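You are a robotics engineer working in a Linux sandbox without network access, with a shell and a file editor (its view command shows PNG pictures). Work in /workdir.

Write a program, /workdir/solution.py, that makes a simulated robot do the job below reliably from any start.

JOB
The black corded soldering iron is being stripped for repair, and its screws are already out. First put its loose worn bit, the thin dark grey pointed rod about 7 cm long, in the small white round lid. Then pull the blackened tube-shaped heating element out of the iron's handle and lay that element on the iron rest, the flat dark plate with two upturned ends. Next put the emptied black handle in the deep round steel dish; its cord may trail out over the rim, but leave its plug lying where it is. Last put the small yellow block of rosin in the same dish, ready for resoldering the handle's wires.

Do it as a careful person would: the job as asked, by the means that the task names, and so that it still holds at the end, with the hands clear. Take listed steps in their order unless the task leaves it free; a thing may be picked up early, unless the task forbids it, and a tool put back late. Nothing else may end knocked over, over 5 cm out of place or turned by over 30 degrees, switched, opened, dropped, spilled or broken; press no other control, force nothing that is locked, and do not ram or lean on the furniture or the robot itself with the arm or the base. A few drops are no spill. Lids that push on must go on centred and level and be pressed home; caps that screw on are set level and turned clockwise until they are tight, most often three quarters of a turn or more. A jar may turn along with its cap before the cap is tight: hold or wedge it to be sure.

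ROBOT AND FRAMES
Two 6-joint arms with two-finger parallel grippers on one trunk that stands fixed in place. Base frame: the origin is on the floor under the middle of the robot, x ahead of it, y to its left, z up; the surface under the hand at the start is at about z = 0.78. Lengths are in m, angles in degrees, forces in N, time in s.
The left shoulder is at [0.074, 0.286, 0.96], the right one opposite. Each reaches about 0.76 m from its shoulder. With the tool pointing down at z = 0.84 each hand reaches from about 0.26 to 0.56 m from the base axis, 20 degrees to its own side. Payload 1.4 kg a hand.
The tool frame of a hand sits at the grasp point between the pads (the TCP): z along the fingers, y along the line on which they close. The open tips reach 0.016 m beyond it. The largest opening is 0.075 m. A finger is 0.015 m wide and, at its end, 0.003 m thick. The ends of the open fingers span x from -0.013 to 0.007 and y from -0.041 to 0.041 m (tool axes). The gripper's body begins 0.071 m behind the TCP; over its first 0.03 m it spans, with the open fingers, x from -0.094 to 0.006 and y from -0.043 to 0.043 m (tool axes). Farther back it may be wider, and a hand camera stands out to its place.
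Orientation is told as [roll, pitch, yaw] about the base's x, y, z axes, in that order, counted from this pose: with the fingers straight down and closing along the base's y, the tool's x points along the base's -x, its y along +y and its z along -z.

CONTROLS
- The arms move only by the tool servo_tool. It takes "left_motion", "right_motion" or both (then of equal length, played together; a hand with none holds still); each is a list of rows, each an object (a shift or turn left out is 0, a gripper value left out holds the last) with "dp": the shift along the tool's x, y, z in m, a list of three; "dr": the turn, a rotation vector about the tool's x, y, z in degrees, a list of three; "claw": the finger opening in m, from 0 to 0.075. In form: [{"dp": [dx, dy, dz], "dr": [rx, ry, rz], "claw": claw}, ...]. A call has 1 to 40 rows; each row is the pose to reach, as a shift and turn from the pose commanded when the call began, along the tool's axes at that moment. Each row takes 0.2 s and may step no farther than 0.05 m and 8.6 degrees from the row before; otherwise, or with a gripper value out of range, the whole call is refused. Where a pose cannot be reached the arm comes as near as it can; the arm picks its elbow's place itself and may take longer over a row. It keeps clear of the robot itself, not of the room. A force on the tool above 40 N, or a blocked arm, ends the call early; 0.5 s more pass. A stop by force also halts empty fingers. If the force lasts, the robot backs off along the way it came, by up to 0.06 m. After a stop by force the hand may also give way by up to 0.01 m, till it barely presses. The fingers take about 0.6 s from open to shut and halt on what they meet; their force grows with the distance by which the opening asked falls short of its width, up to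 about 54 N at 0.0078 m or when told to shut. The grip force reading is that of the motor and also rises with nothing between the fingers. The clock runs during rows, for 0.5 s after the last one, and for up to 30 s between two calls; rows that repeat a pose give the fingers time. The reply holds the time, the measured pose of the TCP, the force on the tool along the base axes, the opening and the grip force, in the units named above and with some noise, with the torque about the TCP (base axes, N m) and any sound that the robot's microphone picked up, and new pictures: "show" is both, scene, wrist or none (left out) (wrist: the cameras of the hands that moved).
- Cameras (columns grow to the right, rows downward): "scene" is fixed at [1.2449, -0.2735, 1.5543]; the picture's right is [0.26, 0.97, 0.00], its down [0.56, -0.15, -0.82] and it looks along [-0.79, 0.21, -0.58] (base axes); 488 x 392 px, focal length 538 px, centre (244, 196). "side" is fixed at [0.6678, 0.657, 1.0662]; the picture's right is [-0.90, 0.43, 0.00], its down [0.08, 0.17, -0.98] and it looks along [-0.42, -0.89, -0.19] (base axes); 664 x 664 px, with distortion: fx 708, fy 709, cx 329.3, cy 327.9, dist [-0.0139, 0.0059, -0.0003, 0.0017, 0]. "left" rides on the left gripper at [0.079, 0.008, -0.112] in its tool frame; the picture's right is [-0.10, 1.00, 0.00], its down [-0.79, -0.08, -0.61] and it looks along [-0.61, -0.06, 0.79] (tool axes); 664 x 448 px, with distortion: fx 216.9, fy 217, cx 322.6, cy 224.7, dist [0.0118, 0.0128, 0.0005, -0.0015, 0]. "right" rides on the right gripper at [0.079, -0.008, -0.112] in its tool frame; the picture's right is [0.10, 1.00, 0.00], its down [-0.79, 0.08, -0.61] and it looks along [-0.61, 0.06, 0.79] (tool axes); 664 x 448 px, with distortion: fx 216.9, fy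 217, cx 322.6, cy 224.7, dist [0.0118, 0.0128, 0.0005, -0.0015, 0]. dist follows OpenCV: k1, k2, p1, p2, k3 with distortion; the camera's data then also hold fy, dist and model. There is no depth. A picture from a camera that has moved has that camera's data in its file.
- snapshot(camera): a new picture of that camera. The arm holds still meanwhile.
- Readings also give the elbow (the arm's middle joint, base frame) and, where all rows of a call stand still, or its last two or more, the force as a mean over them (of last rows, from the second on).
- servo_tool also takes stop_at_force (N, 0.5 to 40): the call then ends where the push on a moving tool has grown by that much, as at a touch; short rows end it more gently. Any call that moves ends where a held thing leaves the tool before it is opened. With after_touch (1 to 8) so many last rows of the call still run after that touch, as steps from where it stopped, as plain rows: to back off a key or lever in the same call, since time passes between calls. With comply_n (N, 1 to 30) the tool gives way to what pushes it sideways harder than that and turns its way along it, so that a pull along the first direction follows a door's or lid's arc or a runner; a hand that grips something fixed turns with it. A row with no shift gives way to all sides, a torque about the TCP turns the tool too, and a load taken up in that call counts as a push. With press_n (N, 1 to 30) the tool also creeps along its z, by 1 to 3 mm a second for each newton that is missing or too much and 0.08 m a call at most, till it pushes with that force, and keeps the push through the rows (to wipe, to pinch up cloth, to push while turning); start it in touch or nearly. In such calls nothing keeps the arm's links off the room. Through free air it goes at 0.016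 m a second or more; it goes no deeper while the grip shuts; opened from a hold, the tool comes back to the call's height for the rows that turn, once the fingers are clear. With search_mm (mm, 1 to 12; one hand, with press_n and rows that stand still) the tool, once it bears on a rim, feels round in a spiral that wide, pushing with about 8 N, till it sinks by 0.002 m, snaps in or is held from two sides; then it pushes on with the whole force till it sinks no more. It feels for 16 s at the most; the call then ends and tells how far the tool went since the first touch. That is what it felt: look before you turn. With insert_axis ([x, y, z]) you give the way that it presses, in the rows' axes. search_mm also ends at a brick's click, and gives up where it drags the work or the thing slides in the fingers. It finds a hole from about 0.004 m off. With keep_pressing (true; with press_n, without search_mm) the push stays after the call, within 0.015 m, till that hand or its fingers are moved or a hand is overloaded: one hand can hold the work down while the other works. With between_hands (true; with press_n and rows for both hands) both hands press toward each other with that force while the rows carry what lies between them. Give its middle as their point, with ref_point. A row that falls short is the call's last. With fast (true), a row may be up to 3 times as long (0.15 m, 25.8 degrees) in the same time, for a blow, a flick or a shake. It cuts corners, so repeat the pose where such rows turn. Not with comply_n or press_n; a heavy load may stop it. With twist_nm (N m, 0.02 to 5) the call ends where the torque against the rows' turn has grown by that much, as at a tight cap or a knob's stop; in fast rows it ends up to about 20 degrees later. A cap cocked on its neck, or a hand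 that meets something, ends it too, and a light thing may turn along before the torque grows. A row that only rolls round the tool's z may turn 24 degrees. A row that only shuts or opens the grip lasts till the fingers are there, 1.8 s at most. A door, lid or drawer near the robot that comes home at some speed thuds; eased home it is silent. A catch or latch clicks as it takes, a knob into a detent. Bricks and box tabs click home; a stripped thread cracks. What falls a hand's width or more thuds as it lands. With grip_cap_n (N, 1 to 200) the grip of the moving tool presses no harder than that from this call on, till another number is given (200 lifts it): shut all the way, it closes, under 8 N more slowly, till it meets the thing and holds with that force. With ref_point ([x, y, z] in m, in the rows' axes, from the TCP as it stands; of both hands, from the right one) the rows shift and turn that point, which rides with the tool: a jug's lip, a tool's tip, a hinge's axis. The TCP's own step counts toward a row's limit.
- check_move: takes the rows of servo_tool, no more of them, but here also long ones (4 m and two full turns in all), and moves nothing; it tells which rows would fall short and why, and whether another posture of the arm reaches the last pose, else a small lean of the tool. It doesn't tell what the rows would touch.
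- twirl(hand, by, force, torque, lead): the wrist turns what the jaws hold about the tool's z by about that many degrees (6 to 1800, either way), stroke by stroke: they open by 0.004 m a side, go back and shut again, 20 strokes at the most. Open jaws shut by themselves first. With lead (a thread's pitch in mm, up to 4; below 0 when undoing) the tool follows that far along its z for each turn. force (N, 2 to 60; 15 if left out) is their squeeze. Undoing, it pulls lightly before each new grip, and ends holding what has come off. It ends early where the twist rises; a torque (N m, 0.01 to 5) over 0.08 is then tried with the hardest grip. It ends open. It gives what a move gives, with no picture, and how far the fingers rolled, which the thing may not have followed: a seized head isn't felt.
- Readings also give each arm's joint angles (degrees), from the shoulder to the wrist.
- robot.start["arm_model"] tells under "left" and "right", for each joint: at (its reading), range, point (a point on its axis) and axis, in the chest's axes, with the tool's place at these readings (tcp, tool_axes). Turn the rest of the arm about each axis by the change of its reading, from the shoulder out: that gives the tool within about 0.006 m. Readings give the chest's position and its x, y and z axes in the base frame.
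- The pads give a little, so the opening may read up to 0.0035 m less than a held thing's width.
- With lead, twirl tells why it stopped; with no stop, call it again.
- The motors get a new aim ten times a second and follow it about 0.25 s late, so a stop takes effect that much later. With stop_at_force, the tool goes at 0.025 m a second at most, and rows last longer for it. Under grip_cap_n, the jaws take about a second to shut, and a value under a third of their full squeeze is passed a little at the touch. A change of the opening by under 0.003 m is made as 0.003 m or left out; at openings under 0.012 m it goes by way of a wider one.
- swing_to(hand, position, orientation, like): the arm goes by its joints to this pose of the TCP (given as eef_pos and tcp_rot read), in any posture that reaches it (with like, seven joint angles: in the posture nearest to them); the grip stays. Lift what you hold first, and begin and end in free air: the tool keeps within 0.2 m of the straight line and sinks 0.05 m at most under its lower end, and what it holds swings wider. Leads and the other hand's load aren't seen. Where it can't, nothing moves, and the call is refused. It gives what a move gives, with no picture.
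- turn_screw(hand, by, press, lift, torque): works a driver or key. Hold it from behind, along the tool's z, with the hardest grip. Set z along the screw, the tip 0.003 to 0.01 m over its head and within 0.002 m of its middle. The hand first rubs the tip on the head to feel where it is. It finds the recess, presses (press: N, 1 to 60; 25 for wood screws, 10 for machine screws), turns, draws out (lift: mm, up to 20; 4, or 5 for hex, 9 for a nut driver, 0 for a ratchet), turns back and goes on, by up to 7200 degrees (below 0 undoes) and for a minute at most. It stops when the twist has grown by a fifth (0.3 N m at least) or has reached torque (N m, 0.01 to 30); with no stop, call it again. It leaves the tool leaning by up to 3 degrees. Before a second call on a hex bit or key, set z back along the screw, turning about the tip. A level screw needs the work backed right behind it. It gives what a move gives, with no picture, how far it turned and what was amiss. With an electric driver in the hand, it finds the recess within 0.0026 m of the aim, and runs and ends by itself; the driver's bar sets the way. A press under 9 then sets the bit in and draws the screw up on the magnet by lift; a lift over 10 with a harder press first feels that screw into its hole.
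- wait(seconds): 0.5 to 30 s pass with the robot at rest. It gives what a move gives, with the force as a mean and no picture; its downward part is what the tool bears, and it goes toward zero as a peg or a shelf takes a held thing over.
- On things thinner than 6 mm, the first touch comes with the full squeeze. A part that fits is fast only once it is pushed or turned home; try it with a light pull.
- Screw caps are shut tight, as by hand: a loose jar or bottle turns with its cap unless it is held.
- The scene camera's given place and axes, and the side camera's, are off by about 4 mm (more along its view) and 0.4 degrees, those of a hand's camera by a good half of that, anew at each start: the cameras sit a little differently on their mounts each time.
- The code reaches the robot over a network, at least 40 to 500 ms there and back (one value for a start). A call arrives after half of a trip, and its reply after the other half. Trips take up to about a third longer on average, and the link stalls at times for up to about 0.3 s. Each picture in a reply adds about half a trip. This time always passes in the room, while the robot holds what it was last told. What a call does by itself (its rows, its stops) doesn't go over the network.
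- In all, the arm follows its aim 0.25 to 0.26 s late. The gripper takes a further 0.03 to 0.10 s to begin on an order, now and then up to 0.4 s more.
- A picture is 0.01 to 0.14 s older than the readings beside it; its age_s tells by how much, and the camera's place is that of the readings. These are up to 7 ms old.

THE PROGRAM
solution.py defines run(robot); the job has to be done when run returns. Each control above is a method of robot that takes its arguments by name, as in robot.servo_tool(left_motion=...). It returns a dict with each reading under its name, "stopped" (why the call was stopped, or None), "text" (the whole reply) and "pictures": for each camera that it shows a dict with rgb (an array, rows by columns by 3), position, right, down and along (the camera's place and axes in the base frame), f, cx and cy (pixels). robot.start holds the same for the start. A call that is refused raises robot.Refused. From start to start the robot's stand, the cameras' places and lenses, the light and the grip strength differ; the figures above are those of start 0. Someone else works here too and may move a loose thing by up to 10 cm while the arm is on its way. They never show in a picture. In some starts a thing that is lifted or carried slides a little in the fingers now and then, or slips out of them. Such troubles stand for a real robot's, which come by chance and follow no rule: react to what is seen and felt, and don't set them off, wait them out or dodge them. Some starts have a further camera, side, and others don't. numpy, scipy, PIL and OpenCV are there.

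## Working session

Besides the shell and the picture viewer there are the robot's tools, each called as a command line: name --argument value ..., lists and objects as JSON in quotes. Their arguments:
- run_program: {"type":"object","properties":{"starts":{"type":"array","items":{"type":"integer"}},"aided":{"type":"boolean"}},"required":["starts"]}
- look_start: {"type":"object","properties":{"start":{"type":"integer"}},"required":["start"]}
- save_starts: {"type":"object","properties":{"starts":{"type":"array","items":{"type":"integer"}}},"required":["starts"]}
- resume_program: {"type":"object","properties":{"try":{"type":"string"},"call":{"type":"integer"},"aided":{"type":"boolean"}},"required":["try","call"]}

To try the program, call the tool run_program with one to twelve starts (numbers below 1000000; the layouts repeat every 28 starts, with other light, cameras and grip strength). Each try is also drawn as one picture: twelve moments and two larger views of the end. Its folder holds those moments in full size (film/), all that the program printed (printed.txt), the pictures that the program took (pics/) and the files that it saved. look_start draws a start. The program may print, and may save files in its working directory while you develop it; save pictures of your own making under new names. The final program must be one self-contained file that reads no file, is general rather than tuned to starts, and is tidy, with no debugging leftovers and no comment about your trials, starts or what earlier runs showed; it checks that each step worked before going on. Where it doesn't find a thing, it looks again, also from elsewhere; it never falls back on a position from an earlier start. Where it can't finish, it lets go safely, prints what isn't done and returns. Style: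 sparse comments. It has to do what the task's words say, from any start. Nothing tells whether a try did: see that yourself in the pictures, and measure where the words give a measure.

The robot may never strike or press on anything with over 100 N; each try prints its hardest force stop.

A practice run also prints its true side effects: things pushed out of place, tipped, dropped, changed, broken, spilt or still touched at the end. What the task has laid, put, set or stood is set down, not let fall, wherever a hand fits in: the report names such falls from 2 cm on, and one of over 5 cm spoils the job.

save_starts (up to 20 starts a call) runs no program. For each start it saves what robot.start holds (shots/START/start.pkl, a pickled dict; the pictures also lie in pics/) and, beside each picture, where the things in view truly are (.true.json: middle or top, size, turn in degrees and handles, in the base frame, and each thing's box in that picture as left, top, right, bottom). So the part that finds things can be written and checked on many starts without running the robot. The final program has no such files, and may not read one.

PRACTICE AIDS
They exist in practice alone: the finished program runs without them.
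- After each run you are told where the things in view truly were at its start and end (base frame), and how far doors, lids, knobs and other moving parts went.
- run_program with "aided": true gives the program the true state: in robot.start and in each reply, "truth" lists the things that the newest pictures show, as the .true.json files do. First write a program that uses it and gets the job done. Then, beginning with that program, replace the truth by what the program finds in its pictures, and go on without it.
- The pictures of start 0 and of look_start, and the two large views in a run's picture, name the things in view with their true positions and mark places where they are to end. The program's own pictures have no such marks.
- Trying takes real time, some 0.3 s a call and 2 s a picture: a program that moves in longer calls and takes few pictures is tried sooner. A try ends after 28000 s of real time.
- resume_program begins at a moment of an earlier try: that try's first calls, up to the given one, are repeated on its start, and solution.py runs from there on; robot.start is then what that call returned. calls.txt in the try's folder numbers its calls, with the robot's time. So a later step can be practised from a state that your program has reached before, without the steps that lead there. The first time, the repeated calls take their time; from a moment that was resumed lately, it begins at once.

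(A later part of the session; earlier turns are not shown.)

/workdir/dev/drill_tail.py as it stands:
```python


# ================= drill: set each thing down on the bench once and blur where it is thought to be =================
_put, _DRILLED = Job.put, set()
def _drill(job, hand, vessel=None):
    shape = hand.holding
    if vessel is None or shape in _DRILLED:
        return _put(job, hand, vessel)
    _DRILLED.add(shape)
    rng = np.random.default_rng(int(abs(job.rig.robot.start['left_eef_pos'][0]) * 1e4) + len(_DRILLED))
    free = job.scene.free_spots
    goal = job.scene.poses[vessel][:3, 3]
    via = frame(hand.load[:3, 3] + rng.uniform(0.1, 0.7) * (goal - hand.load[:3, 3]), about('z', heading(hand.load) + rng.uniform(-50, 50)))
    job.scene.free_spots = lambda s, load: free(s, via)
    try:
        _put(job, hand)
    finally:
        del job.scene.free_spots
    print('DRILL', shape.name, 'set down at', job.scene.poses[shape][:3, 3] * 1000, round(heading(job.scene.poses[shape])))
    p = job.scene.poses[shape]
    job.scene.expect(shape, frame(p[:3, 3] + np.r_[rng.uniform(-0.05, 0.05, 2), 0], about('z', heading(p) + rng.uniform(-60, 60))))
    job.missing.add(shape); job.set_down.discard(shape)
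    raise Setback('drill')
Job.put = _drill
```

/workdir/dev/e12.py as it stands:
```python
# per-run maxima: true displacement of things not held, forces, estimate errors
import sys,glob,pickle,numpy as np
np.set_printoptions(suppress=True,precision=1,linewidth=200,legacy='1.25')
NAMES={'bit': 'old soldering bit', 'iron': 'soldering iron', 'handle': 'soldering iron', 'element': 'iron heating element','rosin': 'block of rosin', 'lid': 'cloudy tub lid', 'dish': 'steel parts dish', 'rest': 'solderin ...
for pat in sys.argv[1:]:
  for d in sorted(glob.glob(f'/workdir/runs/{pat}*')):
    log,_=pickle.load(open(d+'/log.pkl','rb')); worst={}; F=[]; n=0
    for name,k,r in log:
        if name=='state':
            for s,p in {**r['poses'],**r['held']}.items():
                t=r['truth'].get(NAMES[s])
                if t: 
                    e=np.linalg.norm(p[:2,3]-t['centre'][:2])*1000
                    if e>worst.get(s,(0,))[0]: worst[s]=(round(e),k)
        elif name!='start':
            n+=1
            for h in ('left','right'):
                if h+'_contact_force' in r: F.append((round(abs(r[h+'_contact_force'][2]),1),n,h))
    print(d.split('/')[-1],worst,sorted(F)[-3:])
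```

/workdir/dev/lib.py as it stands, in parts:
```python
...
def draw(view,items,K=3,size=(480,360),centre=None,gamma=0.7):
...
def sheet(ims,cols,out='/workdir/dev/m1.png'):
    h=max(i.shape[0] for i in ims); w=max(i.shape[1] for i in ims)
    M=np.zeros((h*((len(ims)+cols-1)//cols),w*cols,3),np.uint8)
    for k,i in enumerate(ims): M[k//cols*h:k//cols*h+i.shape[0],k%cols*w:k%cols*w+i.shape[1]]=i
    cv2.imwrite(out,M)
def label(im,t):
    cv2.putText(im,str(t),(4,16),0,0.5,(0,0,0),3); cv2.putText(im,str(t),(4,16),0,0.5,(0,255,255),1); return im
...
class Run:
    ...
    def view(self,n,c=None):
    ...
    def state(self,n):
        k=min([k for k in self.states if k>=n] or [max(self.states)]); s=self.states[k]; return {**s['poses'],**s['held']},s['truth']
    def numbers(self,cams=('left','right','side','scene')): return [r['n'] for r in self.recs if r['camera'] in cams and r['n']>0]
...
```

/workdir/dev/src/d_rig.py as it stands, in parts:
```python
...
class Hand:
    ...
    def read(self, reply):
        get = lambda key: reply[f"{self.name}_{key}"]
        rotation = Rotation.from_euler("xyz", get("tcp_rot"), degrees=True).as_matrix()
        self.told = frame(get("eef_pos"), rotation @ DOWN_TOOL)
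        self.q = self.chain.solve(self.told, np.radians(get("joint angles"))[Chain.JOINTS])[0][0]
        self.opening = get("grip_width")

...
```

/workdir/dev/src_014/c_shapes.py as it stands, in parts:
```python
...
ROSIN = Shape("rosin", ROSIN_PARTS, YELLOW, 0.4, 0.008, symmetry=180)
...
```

```bash
cd /workdir; awk '/== put right dish/{f=1} f' runs/017_start46/debug.txt | cut -c1-200 | head -75; python3 dev/e12.py 017_
```

```text
== put right dish
   [124] t=185.3 right rows=28 pos=[553.5  21.4 861.6] rot=[-2.6, -32.3, 32.8] F=[-1.0, -0.4, -0.4] w=24.2  miss=[-5.2 -2.2 -5.6]
     look[125] right shift=[ 0.6 -2.1 -0.4] 0.5deg keys=14
       HELD handle [576.   26.5 851.8] h=30 s=-8 err=[ 1.  -0.5 -0.2] [0.71, 0.71, 0.71] in_hand [-19.3   0.   17.9] 38.5
   [128] t=189.3 right rows=4 pos=[552.7  24.4 855. ] rot=[-3.2, -32.7, 33.4] F=[13.0, 7.9, -0.9] w=24.2  miss=[-5.2 -1.8 -6.7]
   [129] t=190.5 right rows=3 pos=[555.5  25.  853.1] rot=[-3.3, -33.6, 33.7] F=[10.8, 8.2, 0.8] w=24.2  miss=[-2.4 -1.3  1.7]
     look[130] right shift=[-1.2  1.8 -0.3] 0.2deg keys=14
       HELD handle [576.7  30.4 841.2] h=30 s=-6 err=[ 0.7 -0.6  0.2] [0.66, 0.68, 0.68] in_hand [-19.4   0.   17.8] 38.5
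   [133] t=194.0 right rows=2 pos=[555.1  22.5 847.4] rot=[-3.0, -33.3, 33.1] F=[4.6, 3.7, -0.4] w=24.2  miss=[-4.  -2.4 -3.3]
   [134] t=195.7 right rows=5 pos=[555.5  22.8 836.9] rot=[-3.1, -33.4, 33.0] F=[-5.3, -3.3, 1.5] w=24.2  miss=[-3.6 -2.3  3.4]
   [135] t=196.5 right rows=1 pos=[559.3  24.9 827.2] rot=[-3.1, -34.3, 33.0] F=[-9.3, -5.7, 1.1] w=24.2  miss=[ 0.2 -0.2 -6.3]
   [136] t=198.1 right rows=4 pos=[558.2  25.4 830.8] rot=[-3.2, -34.0, 33.3] F=[5.4, 4.0, -1.2] w=24.2  miss=[-0.9  0.3 -2.7]
     look[137] right shift=[-0.3 -0.  -0.2] 0.1deg keys=14
       HELD handle [577.6  30.7 820.2] h=30 s=-7 err=[-1.4 -2.3 -0.8] [0.56, 0.61, 0.63] in_hand [-17.    0.   17.3] 39.3
   [140] t=201.6 right rows=2 pos=[559.1  25.5 828.8] rot=[-3.3, -34.7, 33.2] F=[11.5, 8.3, -0.8] w=24.2  miss=[-2.1 -0.9  1. ]
   [141] t=202.6 right rows=2 pos=[559.9  25.7 828.3] rot=[-3.3, -34.7, 33.2] F=[-6.8, -5.8, -1.1] w=24.2  miss=[-1.3 -0.7  0.5]
   [142] t=203.5 right rows=1 pos=[562.   26.8 828.3] rot=[-3.1, -35.5, 33.1] F=[1.4, 0.9, 1.0] w=24.2  miss=[0.8 0.4 0.5]
   [143] t=204.3 right rows=1 pos=[561.7  26.7 827.9] rot=[-3.1, -35.4, 33.1] F=[-1.1, -0.5, -0.6] w=24.2 
   [144] t=205.6 right rows=3 pos=[561.7  26.7 828. ] rot=[-3.1, -35.4, 33.1] F=[1.4, 0.9, 0.4] w=35.2 
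   [145] t=208.5 right rows=11 pos=[563.2  27.6 893.6] rot=[-3.1, -36.2, 33.2] F=[6.5, 4.2, -0.4] w=35.2  miss=[1.5 1.4 5.6]
     look[146] right shift=[-0.2  0.8  0. ] 0.1deg keys=14
       handle [571.3  28.4 819. ] h=18 s=-6 err=[-8.7 -3.6  0. ] [0.53, 0.52] 
Setback: the handle is not in the dish.
== recover
   [149] t=212.0 left rows=1 pos=[289.2 322.4 979.7] rot=[0.2, -0.5, 0.8] F=[-2.2, -0.5, -1.8] w=24.6  miss=[-0.1 -0.   0.1]
   [149] t=212.0 right rows=1 pos=[564.2  27.5 896.1] rot=[-3.1, -36.4, 33.1] F=[-3.8, -2.8, -1.5] w=35.2  miss=[0.6 0.6 2.6]
     look[150] left shift=[0.4 0.3 1. ] 0.5deg keys=15
     look[150] right shift=[ 0.  -0.2  0.3] 0.1deg keys=15
== pick handle
GRASP handle 0.83 right [-2.8  0.   2.8] [ 7.1 -0.  -7.1] 0.024
   [153] t=216.8 right rows=5 pos=[569.9  34.  873.5] rot=[-3.2, -41.1, 21.3] F=[-7.1, -6.4, -2.6] w=48.1  miss=[-0.4  0.7  1. ]
     look[154] right shift=[ 1.1 -2.4 -0.3] 0.2deg keys=15
   [157] t=221.6 right rows=8 pos=[570.   36.  843.1] rot=[-3.1, -41.4, 21.0] F=[-0.1, 0.4, 1.0] w=48.1  miss=[0.8 0.2 3.2]
     look[158] right shift=[0.3 0.1 0.8] 0.1deg keys=15
       handle [577.9  30.9 819. ] h=19 s=-6 err=[-2.1 -1.1  0. ] [0.51, 0.51] 
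   [161] t=225.7 right rows=5 pos=[576.2  40.2 847.1] rot=[-2.7, -41.5, 22.2] F=[-8.4, -6.3, -0.2] w=48.1  miss=[1.6 2.4 4.2]
   [162] t=227.2 right rows=4 pos=[574.6  38.8 829.9] rot=[-3.2, -41.2, 22.3] F=[-3.2, -1.2, 1.3] w=48.1  miss=[0.  0.8 2.8]
   [163] t=228.0 right rows=1 pos=[574.6  37.1 825.8] rot=[-3.5, -40.9, 22.3] F=[-6.9, -5.0, 0.9] w=48.1  miss=[ 0.  -0.9 -1.3]
   [164] t=228.8 right rows=1 pos=[575.   39.  826.1] rot=[-3.1, -41.2, 22.2] F=[1.9, 2.1, -0.3] w=48.1  miss=[ 0.4  1.  -1. ]
     look[165] right shift=[-0.9  1.5 -0.3] 0.2deg keys=15
       handle [577.1  33.  819. ] h=22 s=-5 err=[-2.9  1.   0. ] [0.49] 
   [168] t=232.5 right rows=3 pos=[573.9  39.6 823.8] rot=[-3.0, -40.9, 25.3] F=[10.7, 8.6, -2.0] w=48.1  miss=[-0.9  1.1 -3.5]
   [169] t=233.4 right rows=1 pos=[574.7  38.7 826.5] rot=[-3.1, -41.0, 25.2] F=[1.9, 1.1, -2.0] w=48.1  miss=[-0.1  0.2 -0.8]
   [170] t=234.6 right rows=3 pos=[574.3  38.9 826.4] rot=[-3.2, -40.9, 25.3] F=[3.7, 1.5, 0.6] w=24.2 
   [171] t=236.3 right rows=5 pos=[571.7  36.2 837.8] rot=[-3.5, -39.5, 25.5] F=[-2.9, -2.0, -4.5] w=24.2  miss=[-2.6 -2.5 -8.6]
     look[172] right shift=[-0.8  0.6 -1.3] 0.2deg keys=15
       HELD handle [575.8  32.5 829.7] h=22 s=-7 err=[-0.2 -1.5 -0.3] [0.65, 0.68, 0.68] in_hand [-2.9  0.   4.9] 44.9
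== put right dish
   [175] t=240.3 right rows=5 pos=[572.7  33.8 859.1] rot=[-3.3, -39.4, 32.9] F=[-2.3, -1.3, -1.6] w=24.2  miss=[-4.5 -1.4 -8.5]
     look[176] right shift=[-0.1  0.2  0. ] 0.2deg keys=15
       HELD handle [575.7  30.7 852. ] h=30 s=-8 err=[-0.3 -1.3  1. ] [0.63, 0.68, 0.68] in_hand [-3.1  0.   4.1] 45.9
   [179] t=244.2 right rows=4 pos=[574.4  33.8 853.1] rot=[-3.2, -40.4, 33.4] F=[1.2, 1.5, -1.1] w=24.2  miss=[-3.1 -1.4 -6.4]
   [180] t=245.5 right rows=3 pos=[575.5  34.3 850. ] rot=[-3.9, -41.1, 33.4] F=[0.1, -0.3, -0.9] w=24.2  miss=[-2.  -1.   0.2]
     look[181] right shift=[ 0.8 -1.4  0.5] 0.1deg keys=15
       HELD handle [579.4  29.8 843.2] h=30 s=-6 err=[-0.6 -1.2  0.2] [0.69, 0.69, 0.69] in_hand [-3.   0.   4.3] 45.9
   [184] t=249.7 right rows=6 pos=[573.4  36.3 829.7] rot=[-3.3, -41.0, 33.4] F=[0.0, -0.7, 0.5] w=24.2  miss=[-3.2 -0.5 -1.8]
   [185] t=250.6 right rows=1 pos=[574.3  36.2 827.2] rot=[-3.4, -40.9, 33.3] F=[-10.5, -6.7, -0.2] w=24.2  miss=[-2.3 -0.6 -4.3]
   [186] t=251.8 right rows=3 pos=[577.6  36.9 829.7] rot=[-3.7, -41.9, 33.3] F=[1.6, 0.9, -2.0] w=24.2  miss=[ 1.   0.1 -1.8]
     look[187] right shift=[ 0.1 -0.4 -0. ] 0.0deg keys=15
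       HELD handle [581.4  31.6 822.6] h=30 s=-5 err=[-0.6 -1.4  0.6] [0.59, 0.59, 0.59] in_hand [-2.8  0.   4. ] 45.9
   [190] t=255.7 right rows=3 pos=[576.7  37.1 826.8] rot=[-3.7, -41.9, 33.6] F=[3.3, 1.9, 0.7] w=24.2  miss=[-0.  -0.4  1.8]
   [191] t=256.6 right rows=1 pos=[576.3  37.9 826.9] rot=[-3.8, -41.8, 33.5] F=[-5.8, -4.2, -0.8] w=24.2  miss=[-0.4  0.4  1.9]
   [192] t=257.4 right rows=1 pos=[577.   37.  826.3] rot=[-3.6, -41.8, 33.3] F=[-6.2, -4.4, 1.0] w=24.2  miss=[ 0.3 -0.5  1.3]
   [193] t=258.3 right rows=1 pos=[577.1  36.6 826.7] rot=[-3.6, -41.8, 33.3] F=[1.2, 1.1, 0.1] w=24.2 
   [194] t=259.7 right rows=3 pos=[577.3  36.5 826.7] rot=[-3.6, -41.8, 33.3] F=[-4.5, -2.5, -1.1] w=35.2 
   [195] t=262.4 right rows=10 pos=[579.7  37.3 891. ] rot=[-3.4, -42.5, 33.2] F=[-0.4, 0.1, -1.8] w=35.2  miss=[2.4 1.3 4.4]
     look[196] right shift=[-0.9  1.6 -0.1] 0.2deg keys=15
       handle [576.7  35.  819. ] h=22 s=-6 err=[-1.3 -1.   0. ] [0.59, 0.59] 
== pick rosin
GRASP rosin 3.78 left [-0.   5.5 11.2] [-0.  -4.4 -9. ] 0.035
   [199] t=271.9 right rows=29 pos=[ 292.5 -320.8  981.8] rot=[-1.5, -2.0, 3.3] F=[4.1, 0.7, 1.7] w=35.2  miss=[1.3 0.6 2.9]
   [200] t=278.5 left rows=30 pos=[295.7 -83.6 851. ] rot=[-0.8, -28.0, -89.0] F=[-2.2, 2.1, -0.9] w=52.7  miss=[ 0.8 -0.9  3. ]
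     look[201] left shift=[ 0.6  2.5 -1.6] 0.4deg keys=15
       handle [579.   35.4 819. ] h=22 s=-5 err=[ 1.  -0.6  0. ] [0.72, 0.67] 
   [204] t=282.7 left rows=6 pos=[293.8 -87.1 818.6] rot=[-0.7, -28.1, -89.4] F=[1.2, -0.8, 2.4] w=52.7  miss=[ 0.2 -1.3  2.1]
017_start202 {'dish': (4, 174), 'lid': (5, 71), 'rest': (3, 6), 'iron': (3, 80), 'rosin': (4, 179), 'bit': (3, 6), 'element': (4, 104), 'handle': (5, 185)} [(5.2, 99, 'right'), (5.4, 25, 'left'), (6.6, 22, 'left')]
017_start40 {'dish': (2, 6), 'lid': (2, 178), 'rest': (3, 144), 'iron': (3, 82), 'rosin': (3, 42), 'bit': (3, 11), 'element': (4, 120), 'handle': (4, 178)} [(5.8, 22, 'left'), (5.9, 23, 'left'), (6.1, 27, 'left')]
017_start41 {'dish': (4, 165), 'lid': (4, 55), 'rest': (5, 32), 'iron': (4, 76), 'rosin': (5, 171), 'bit': (5, 28), 'element': (6, 165), 'handle': (5, 185)} [(3.8, 100, 'right'), (3.9, 99, 'right'), (5.0, 121, 'left')]
017_start43 {'dish': (2, 37), 'lid': (2, 88), 'rest': (2, 131), 'iron': (2, 83), 'rosin': (4, 88), 'bit': (3, 28), 'element': (3, 164), 'handle': (2, 168)} [(4.7, 21, 'left'), (5.2, 17, 'left'), (5.2, 22, 'left')]
017_start44 {'dish': (3, 185), 'lid': (4, 66), 'rest': (3, 39), 'iron': (3, 80), 'rosin': (5, 185), 'bit': (2, 193), 'element': (4, 101), 'handle': (4, 170)} [(4.2, 116, 'left'), (4.3, 64, 'right'), (4.4, 95, 'right')]
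017_start45 {'dish': (3, 121), 'lid': (3, 78), 'rest': (3, 6), 'iron': (4, 42), 'rosin': (4, 11), 'bit': (3, 38), 'element': (4, 203), 'handle': (3, 135)} [(4.5, 128, 'left'), (5.1, 32, 'left'), (5.1, 129, 'left')]
017_start46 {'dish': (3, 31), 'lid': (2, 49), 'rest': (3, 109), 'iron': (3, 70), 'rosin': (5, 221), 'bit': (4, 31), 'element': (3, 113), 'handle': (9, 148)} [(4.5, 171, 'right'), (5.3, 95, 'right'), (5.9, 18, 'left')]
017_start48 {'dish': (3, 150), 'lid': (2, 121), 'rest': (1, 145), 'iron': (4, 29), 'rosin': (4, 185), 'bit': (3, 11), 'element': (2, 98), 'handle': (4, 189)} [(3.9, 107, 'left'), (4.6, 178, 'left'), (4.9, 179, 'left')]
017_start49 {'dish': (5, 207), 'lid': (4, 160), 'rest': (5, 74), 'iron': (6, 32), 'rosin': (6, 74), 'bit': (5, 6), 'element': (9, 105), 'handle': (5, 105)} [(4.2, 71, 'right'), (4.5, 121, 'left'), (5.4, 22, 'left')]
017_start50 {'dish': (2, 167), 'lid': (2, 194), 'rest': (2, 198), 'iron': (3, 6), 'rosin': (3, 158), 'bit': (2, 34), 'element': (3, 176), 'handle': (4, 185)} [(6.6, 19, 'left'), (7.8, 23, 'left'), (10.0, 24, 'left')]
017_start808 {'dish': (3, 133), 'lid': (2, 117), 'rest': (1, 45), 'iron': (3, 82), 'rosin': (5, 168), 'bit': (2, 147), 'element': (2, 98), 'handle': (8, 172)} [(4.7, 55, 'right'), (4.7, 58, 'right'), (4.8, 57, 'right')]
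017_start909 {'dish': (3, 153), 'lid': (4, 39), 'rest': (4, 11), 'iron': (4, 65), 'rosin': (4, 184), 'bit': (4, 47), 'element': (4, 180), 'handle': (3, 180)} [(4.8, 88, 'right'), (5.6, 112, 'left'), (6.9, 113, 'left')]
```

```bash
cd /workdir; awk '/== put right dish/{f=1} f' runs/017_start44/debug.txt | cut -c1-200 | head -30
```

```text
== put right dish
   [124] t=184.0 right rows=24 pos=[510.  -78.  851.6] rot=[4.0, -22.1, 28.7] F=[-6.7, -3.4, -2.2] w=23.9  miss=[-5.8 -1.  -4.4]
     look[125] right shift=[-1.6 -2.2 -0.9] 0.3deg keys=13
       HELD handle [519.1 -71.1 850.6] h=30 s=-10 err=[-2.9 -1.1 -0.4] [0.66, 0.76, 0.76] in_hand [-10.5   0.    9.8] 33.3
   [128] t=188.2 right rows=6 pos=[514.7 -76.  845.9] rot=[4.0, -25.5, 28.6] F=[1.1, 0.8, -1.7] w=23.9  miss=[-2.9 -1.4 -5.3]
   [129] t=189.2 right rows=2 pos=[516.6 -74.6 842.5] rot=[3.7, -26.3, 28.8] F=[2.9, 0.8, -0.7] w=23.9  miss=[-0.9 -0.   0.4]
     look[130] right shift=[-0.4  0.1 -0.4] 0.1deg keys=13
       HELD handle [525.4 -67.6 841.8] h=30 s=-6 err=[-2.6 -0.6 -0.2] [0.77, 0.77, 0.77] in_hand [-10.7   0.   10. ] 33.3
   [133] t=193.0 right rows=4 pos=[516.2 -74.9 824.3] rot=[4.1, -26.4, 28.7] F=[-1.3, 0.2, 1.2] w=23.9  miss=[-1.5 -0.3 -0.3]
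   [134] t=193.9 right rows=1 pos=[516.8 -74.7 824.6] rot=[3.9, -26.7, 28.9] F=[0.4, 0.4, 0.8] w=23.9  miss=[-0.9 -0.1  0. ]
     look[135] right shift=[-0.   1.   0.4] 0.1deg keys=13
       HELD handle [525.9 -66.4 824.7] h=30 s=-6 err=[-2.1 -0.4 -0.3] [0.75, 0.76, 0.76] in_hand [-10.8   0.   10.2] 33.3
   [138] t=197.3 right rows=2 pos=[517.5 -75.7 819.4] rot=[3.8, -26.9, 28.8] F=[0.3, 0.8, 1.5] w=23.9  miss=[-0.2  0.   1.6]
   [139] t=198.1 right rows=1 pos=[517.5 -75.5 819.1] rot=[3.8, -26.9, 28.8] F=[-0.8, 0.2, 2.2] w=23.9  miss=[-0.2  0.2  1.3]
   [140] t=198.9 right rows=1 pos=[517.3 -74.9 819.4] rot=[3.8, -27.0, 28.9] F=[-2.4, -2.3, 0.5] w=23.9 
   [141] t=200.2 right rows=3 pos=[517.5 -74.  819.5] rot=[3.8, -27.1, 28.9] F=[0.4, -0.7, -0.3] w=34.9 
   [142] t=202.6 right rows=9 pos=[517.8 -75.3 877.3] rot=[3.8, -27.1, 28.8] F=[-0.3, 0.2, -1.6] w=34.9  miss=[ 0.2 -1.  -2.2]
     look[143] right shift=[-0.5  0.3 -1. ] 0.2deg keys=13
       handle [526.5 -68.6 819. ] h=8 s=-5 err=[-1.5  0.4  0. ] [0.31, 0.38, 0.39, 0.41, 0.15, 0.16, 0.09] 
== pick rosin
GRASP rosin 2.09 left [-0.   5.5 11.2] [-0.  -4.4 -9. ] 0.035
   [146] t=211.2 right rows=19 pos=[ 297.5 -313.6  980.1] rot=[3.6, 0.2, -0.8] F=[4.1, -0.1, 1.0] w=34.9  miss=[2.9 0.6 0.9]
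   [147] t=219.0 left rows=36 pos=[ 234.9 -178.6  856. ] rot=[-3.1, -29.4, -84.9] F=[-2.1, 3.8, -0.4] w=52.6  miss=[-0.6  1.7  1.2]
     look[148] left shift=[ 0.8  3.9 -0.6] 0.3deg keys=13
       rosin [ 206.9 -142.2  788. ] h=121 s=0 err=[-1.1 -1.2  0. ] [-0.0, -0.01, 0.71, 0.15, 0.15, 0.13, 0.12] 
GRASP rosin 15.93 right [ 0.  -1.7 12.4] [ 0.   1.4 -9.9] 0.035
   [151] t=230.1 left rows=36 pos=[293.  319.8 982.7] rot=[-0.5, -2.2, 2.9] F=[-5.1, -1.6, -3.6] w=52.6  miss=[ 0.7 -0.2  0.8]
   [152] t=234.3 right rows=18 pos=[ 210.1 -139.5  847. ] rot=[4.1, 9.4, 29.6] F=[-2.3, -3.4, 0.1] w=52.9  miss=[ 0.2  1.3 -0.1]
     look[153] right shift=[ 5.6 -0.1  1.3] 1.0deg keys=14
   [156] t=237.6 right rows=2 pos=[ 205.8 -139.6  847.5] rot=[3.6, 10.7, 29.8] F=[-1.3, -1.6, 0.9] w=52.9  miss=[0.7 0.5 0.3]
```

```bash
cd /workdir; awk '/GRASP rosin 15/{f=1} f' runs/017_start44/debug.txt | cut -c1-180 | head -45; python3 - <<'EOF'
exec(open('/workdir/dev/lib.py').read())
R=Run('017_start44')
ims=[]
for n in R.numbers():
    if 157<n<172:
        v=R.view(n); P,T=R.state(n)
        if v.camera!='left': ims.append(label(draw(v,[(ROSIN,P['rosin'])],{'scene':2.5,'side':1.6,'right':1}[v.camera],(520,400),centre=P['rosin'][:3,3]+[0,0,0.06*(v.camera!='right')]),f'{n} {v.camera}'))
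sheet(ims[:6],3)
EOF
```

```text
GRASP rosin 15.93 right [ 0.  -1.7 12.4] [ 0.   1.4 -9.9] 0.035
   [151] t=230.1 left rows=36 pos=[293.  319.8 982.7] rot=[-0.5, -2.2, 2.9] F=[-5.1, -1.6, -3.6] w=52.6  miss=[ 0.7 -0.2  0.8]
   [152] t=234.3 right rows=18 pos=[ 210.1 -139.5  847. ] rot=[4.1, 9.4, 29.6] F=[-2.3, -3.4, 0.1] w=52.9  miss=[ 0.2  1.3 -0.1]
     look[153] right shift=[ 5.6 -0.1  1.3] 1.0deg keys=14
   [156] t=237.6 right rows=2 pos=[ 205.8 -139.6  847.5] rot=[3.6, 10.7, 29.8] F=[-1.3, -1.6, 0.9] w=52.9  miss=[0.7 0.5 0.3]
   [157] t=239.4 right rows=6 pos=[ 205.5 -138.   813.1] rot=[3.7, 10.4, 29.8] F=[0.7, -1.1, 1.9] w=52.9  miss=[0.6 2.  0.1]
     look[158] right shift=[0.3 0.4 0.2] 0.2deg keys=14
   [161] t=242.9 right rows=3 pos=[ 205.9 -139.7  800.3] rot=[3.7, 10.7, 30.2] F=[-0.3, 0.2, 1.9] w=52.9  miss=[ 1.3  0.4 -0.6]
   [162] t=243.7 right rows=1 pos=[ 204.1 -141.1  800.9] rot=[3.1, 11.2, 30.2] F=[0.6, -0.9, 0.7] w=52.9  miss=[-0.5 -1.   0. ]
     look[163] right shift=[0.  0.4 0. ] 0.0deg keys=14
   [166] t=247.6 right rows=3 pos=[ 204.7 -140.7  800.7] rot=[3.2, 11.1, 30.1] F=[-0.9, -1.2, -0.7] w=34.0 
   [167] t=249.3 right rows=5 pos=[ 205.4 -140.3  820.2] rot=[3.1, 10.8, 30.2] F=[-0.3, -0.1, -1.9] w=34.0  miss=[ 0.5  0.5 -0.4]
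     look[168] right shift=[-0.1  0.  -0.4] 0.1deg keys=14
       handle [524.  -69.2 819. ] h=8 s=-5 err=[-4.  -0.2  0. ] [0.73, 0.69] 
       HELD rosin [ 207.6 -141.8  809.4] h=121 s=-0 err=[-1.4 -0.8  1.4] [0.7, 0.73, 0.73] in_hand [ 1.2  0.  10.8] -0.0
== put right dish
   [171] t=260.3 right rows=40 pos=[518.  -32.6 868.2] rot=[-3.1, 10.4, -87.4] F=[-13.7, -5.1, -1.3] w=34.0  miss=[-10.5  -4.1  15.9]
   [172] t=262.9 right rows=9 pos=[528.9 -29.4 847.7] rot=[-3.5, 10.4, -91.6] F=[3.3, 1.8, 1.3] w=34.0 
     look[173] right shift=[-3.   1.7 -0.5] 1.1deg keys=15
       handle [527.4 -67.8 819. ] h=9 s=-5 err=[-0.6  1.2  0. ] [0.64] 
       HELD rosin [525.4 -24.  833.8] h=0 s=-1 err=[-2.6 -1.   1.8] [0.7, 0.7, 0.7] in_hand [-0.2  0.  13.7] 0.0
   [176] t=266.9 right rows=6 pos=[529.3 -30.3 838.4] rot=[-3.1, 11.1, -91.7] F=[3.3, 2.1, -0.6] w=34.0  miss=[-1.7  0.2 -0.4]
     look[177] right shift=[-0.7  0.1 -0.4] 0.1deg keys=15
       HELD rosin [525.2 -25.1 820.5] h=-0 s=-0 err=[-2.8 -2.1 -2.5] [0.73, 0.74, 0.74] in_hand [-1.2  0.  17.3] -0.0
   [180] t=270.6 right rows=4 pos=[531.1 -29.7 827. ] rot=[-2.7, 11.2, -91.3] F=[-4.5, -0.6, 0.3] w=34.0  miss=[-0.2  0.8  2. ]
   [181] t=271.4 right rows=1 pos=[532.8 -31.  825.9] rot=[-2.5, 11.3, -91.6] F=[-3.5, -1.6, -0.4] w=34.0  miss=[ 1.5 -0.5  0.9]
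   [182] t=272.3 right rows=1 pos=[530.5 -30.2 822.9] rot=[-3.0, 11.5, -91.6] F=[3.2, 1.2, 0.5] w=34.0  miss=[-0.8  0.3 -2.1]
     look[183] right shift=[ 0.8 -0.9  0.8] 0.2deg keys=16
       dish [527.3 -61.3 822. ] h=0 s=0 err=[-2.7 -1.3] [0.63, 0.63] 
       HELD rosin [527.2 -27.6 802.3] h=-0 s=-0 err=[-2.8 -3.6 -5.7] [0.74, 0.75, 0.76] in_hand [-3.5  0.  20.3] 0.0
   [186] t=275.5 right rows=2 pos=[533.1 -25.4 822.9] rot=[-2.3, 11.5, -91.2] F=[-10.3, -4.6, 0.0] w=34.0  miss=[2.7 2.4 2. ]
   [187] t=276.5 right rows=2 pos=[531.  -28.2 818.6] rot=[-2.8, 11.2, -91.4] F=[-8.2, -2.4, -1.0] w=34.0  miss=[ 0.6 -0.4 -2.3]
   [188] t=277.4 right rows=1 pos=[532.9 -26.8 821.3] rot=[-2.4, 11.4, -91.3] F=[6.4, 1.3, -0.3] w=34.0 
   [189] t=278.6 right rows=3 pos=[534.3 -26.1 822.6] rot=[-2.0, 11.5, -91.3] F=[-2.2, -0.3, -0.6] w=45.0 
   [190] t=282.3 right rows=15 pos=[535.2 -25.7 885.1] rot=[-1.1, 12.3, -91.1] F=[-5.7, -2.2, -0.8] w=45.0  miss=[0.5 0.3 2.6]
     look[191] right shift=[ 0.2  0.  -0.6] 0.1deg keys=16
       handle [528.1 -70.1 819. ] h=7 s=-5 err=[ 0.1 -1.1  0. ] [0.67, 0.51] 
       rosin [530.8 -25.1 802. ] h=-3 s=0 err=[-1.2 -2.1  0. ] [0.73] 
== review
   [194] t=292.3 right rows=36 pos=[ 294.1 -315.4  981.2] rot=[3.5, 0.7, -1.1] F=[3.7, -0.2, 0.6] w=45.0  miss=[ 1.6 -0.8  1.9]
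     look[195] left shift=[-0.1 -3.8  0.6] 0.6deg keys=17
     look[195] right shift=[0.2 2.4 0.1] 1.0deg keys=18
       element [380.7 218.  795.5] h=180 s=-7 err=[-2.3 -2.  -0.5] [0.67, 0.67] 
       rosin [530.9 -21.5 802. ] h=-2 s=0 err=[-1.1  1.5  0. ] [0.69] 
== wind_up
```

View /workdir/dev/m1.png

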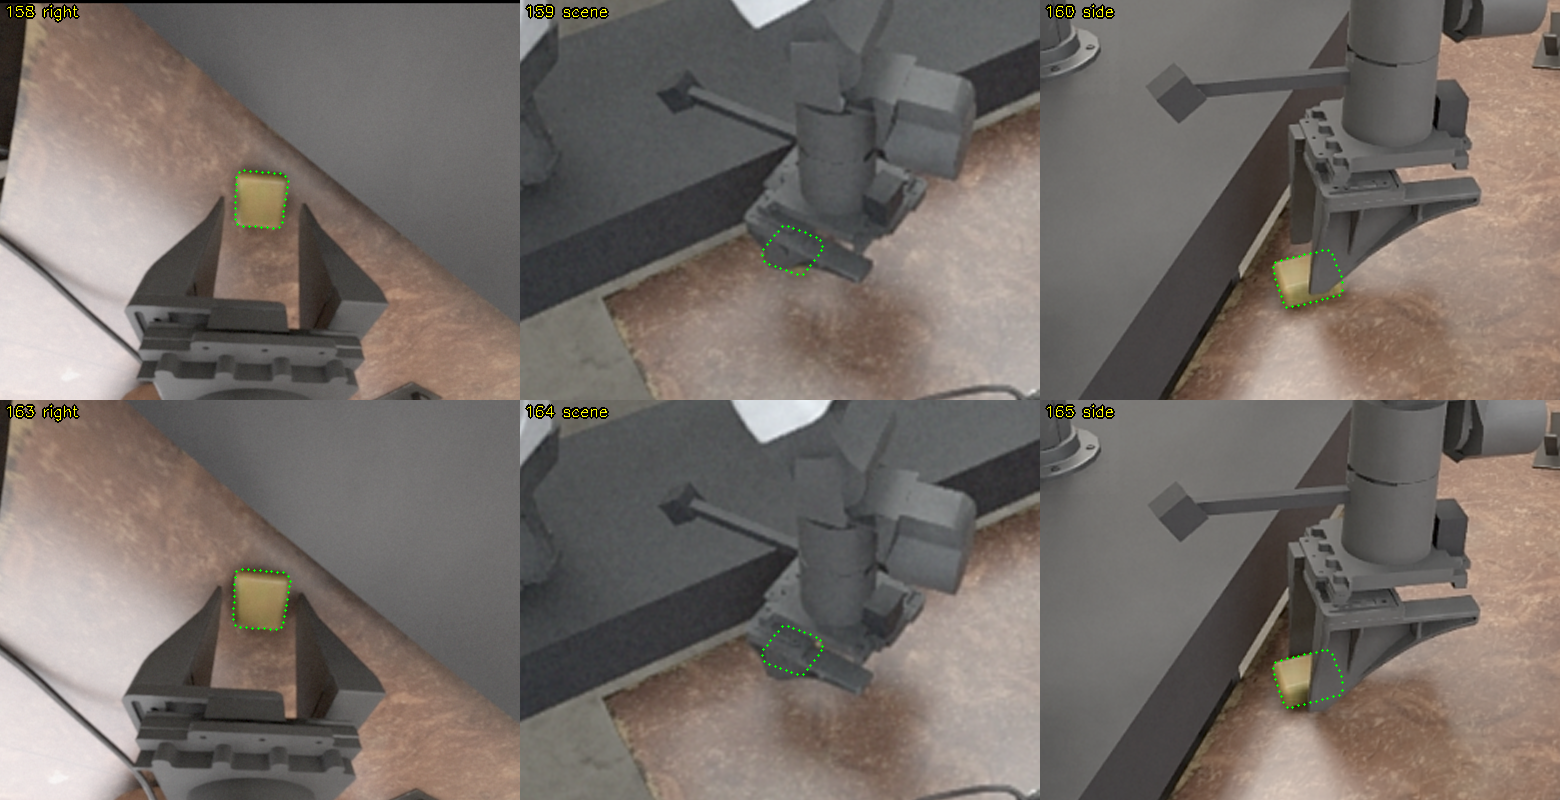

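```bash
cd /workdir; ls; ls dev dev/src; wc -l dev/src/*; cat dev/build.py
```

```text
dev
pics
runs
shots
solution.py
start0
dev:
build.py
c1.py
debug_tail.py
drill_tail.py
e1.py
e1.txt
e10.py
e11.py
e12.py
e13.py
e13a.txt
e13b.txt
e2.py
e2_006_start0.pkl
e2_006_start2.pkl
e2a.txt
e3.py
e3a.txt
e3b.txt
e4.py
e5.py
e6.py
e7.py
e8.pkl
e8.py
e9.py
f1.py
f2.py
final_v1.py
lib.py
m1.png
m2.png
mont.py
o1.py
o2.py
o3.py
p1.py
p2.py
poses3.pkl
q1.py
q2.py
q3.py
q4.py
q5.py
s1.py
src
src_007
src_008
src_011
src_014
src_old
sub.py
summ.py
summ.txt
summ2.py
t1.py
t2.py
t3.py
t4.py
t5.py
t6.py
t7.py
t8.py
t8a.txt
t8b.txt
tile.py
v.py
v2.py
zoom.py

dev/src:
a_base.py
b_view.py
c_shapes.py
d_rig.py
e_plan.py
f_scene.py
g_job.py
  194 dev/src/a_base.py
  195 dev/src/b_view.py
  247 dev/src/c_shapes.py
  299 dev/src/d_rig.py
  138 dev/src/e_plan.py
  173 dev/src/f_scene.py
  387 dev/src/g_job.py
 1633 total
import glob, sys
text = ''.join(open(f).read() for f in sorted(glob.glob('/workdir/dev/src/*.py')))
if 'final' not in sys.argv: text += open('/workdir/dev/debug_tail.py').read()
if 'drill' in sys.argv: text += open('/workdir/dev/drill_tail.py').read()
if 'noside' in sys.argv: text += """
_init = _Proxy.__init__
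def _noside(self, robot):
    _init(self, robot); self.start = {**self.start, 'pictures': {c: p for c, p in self.start['pictures'].items() if c != 'side'}}
_Proxy.__init__ = _noside
"""
open('/workdir/solution.py', 'w').write(text)
print(text.count('\n'), 'lines')
```

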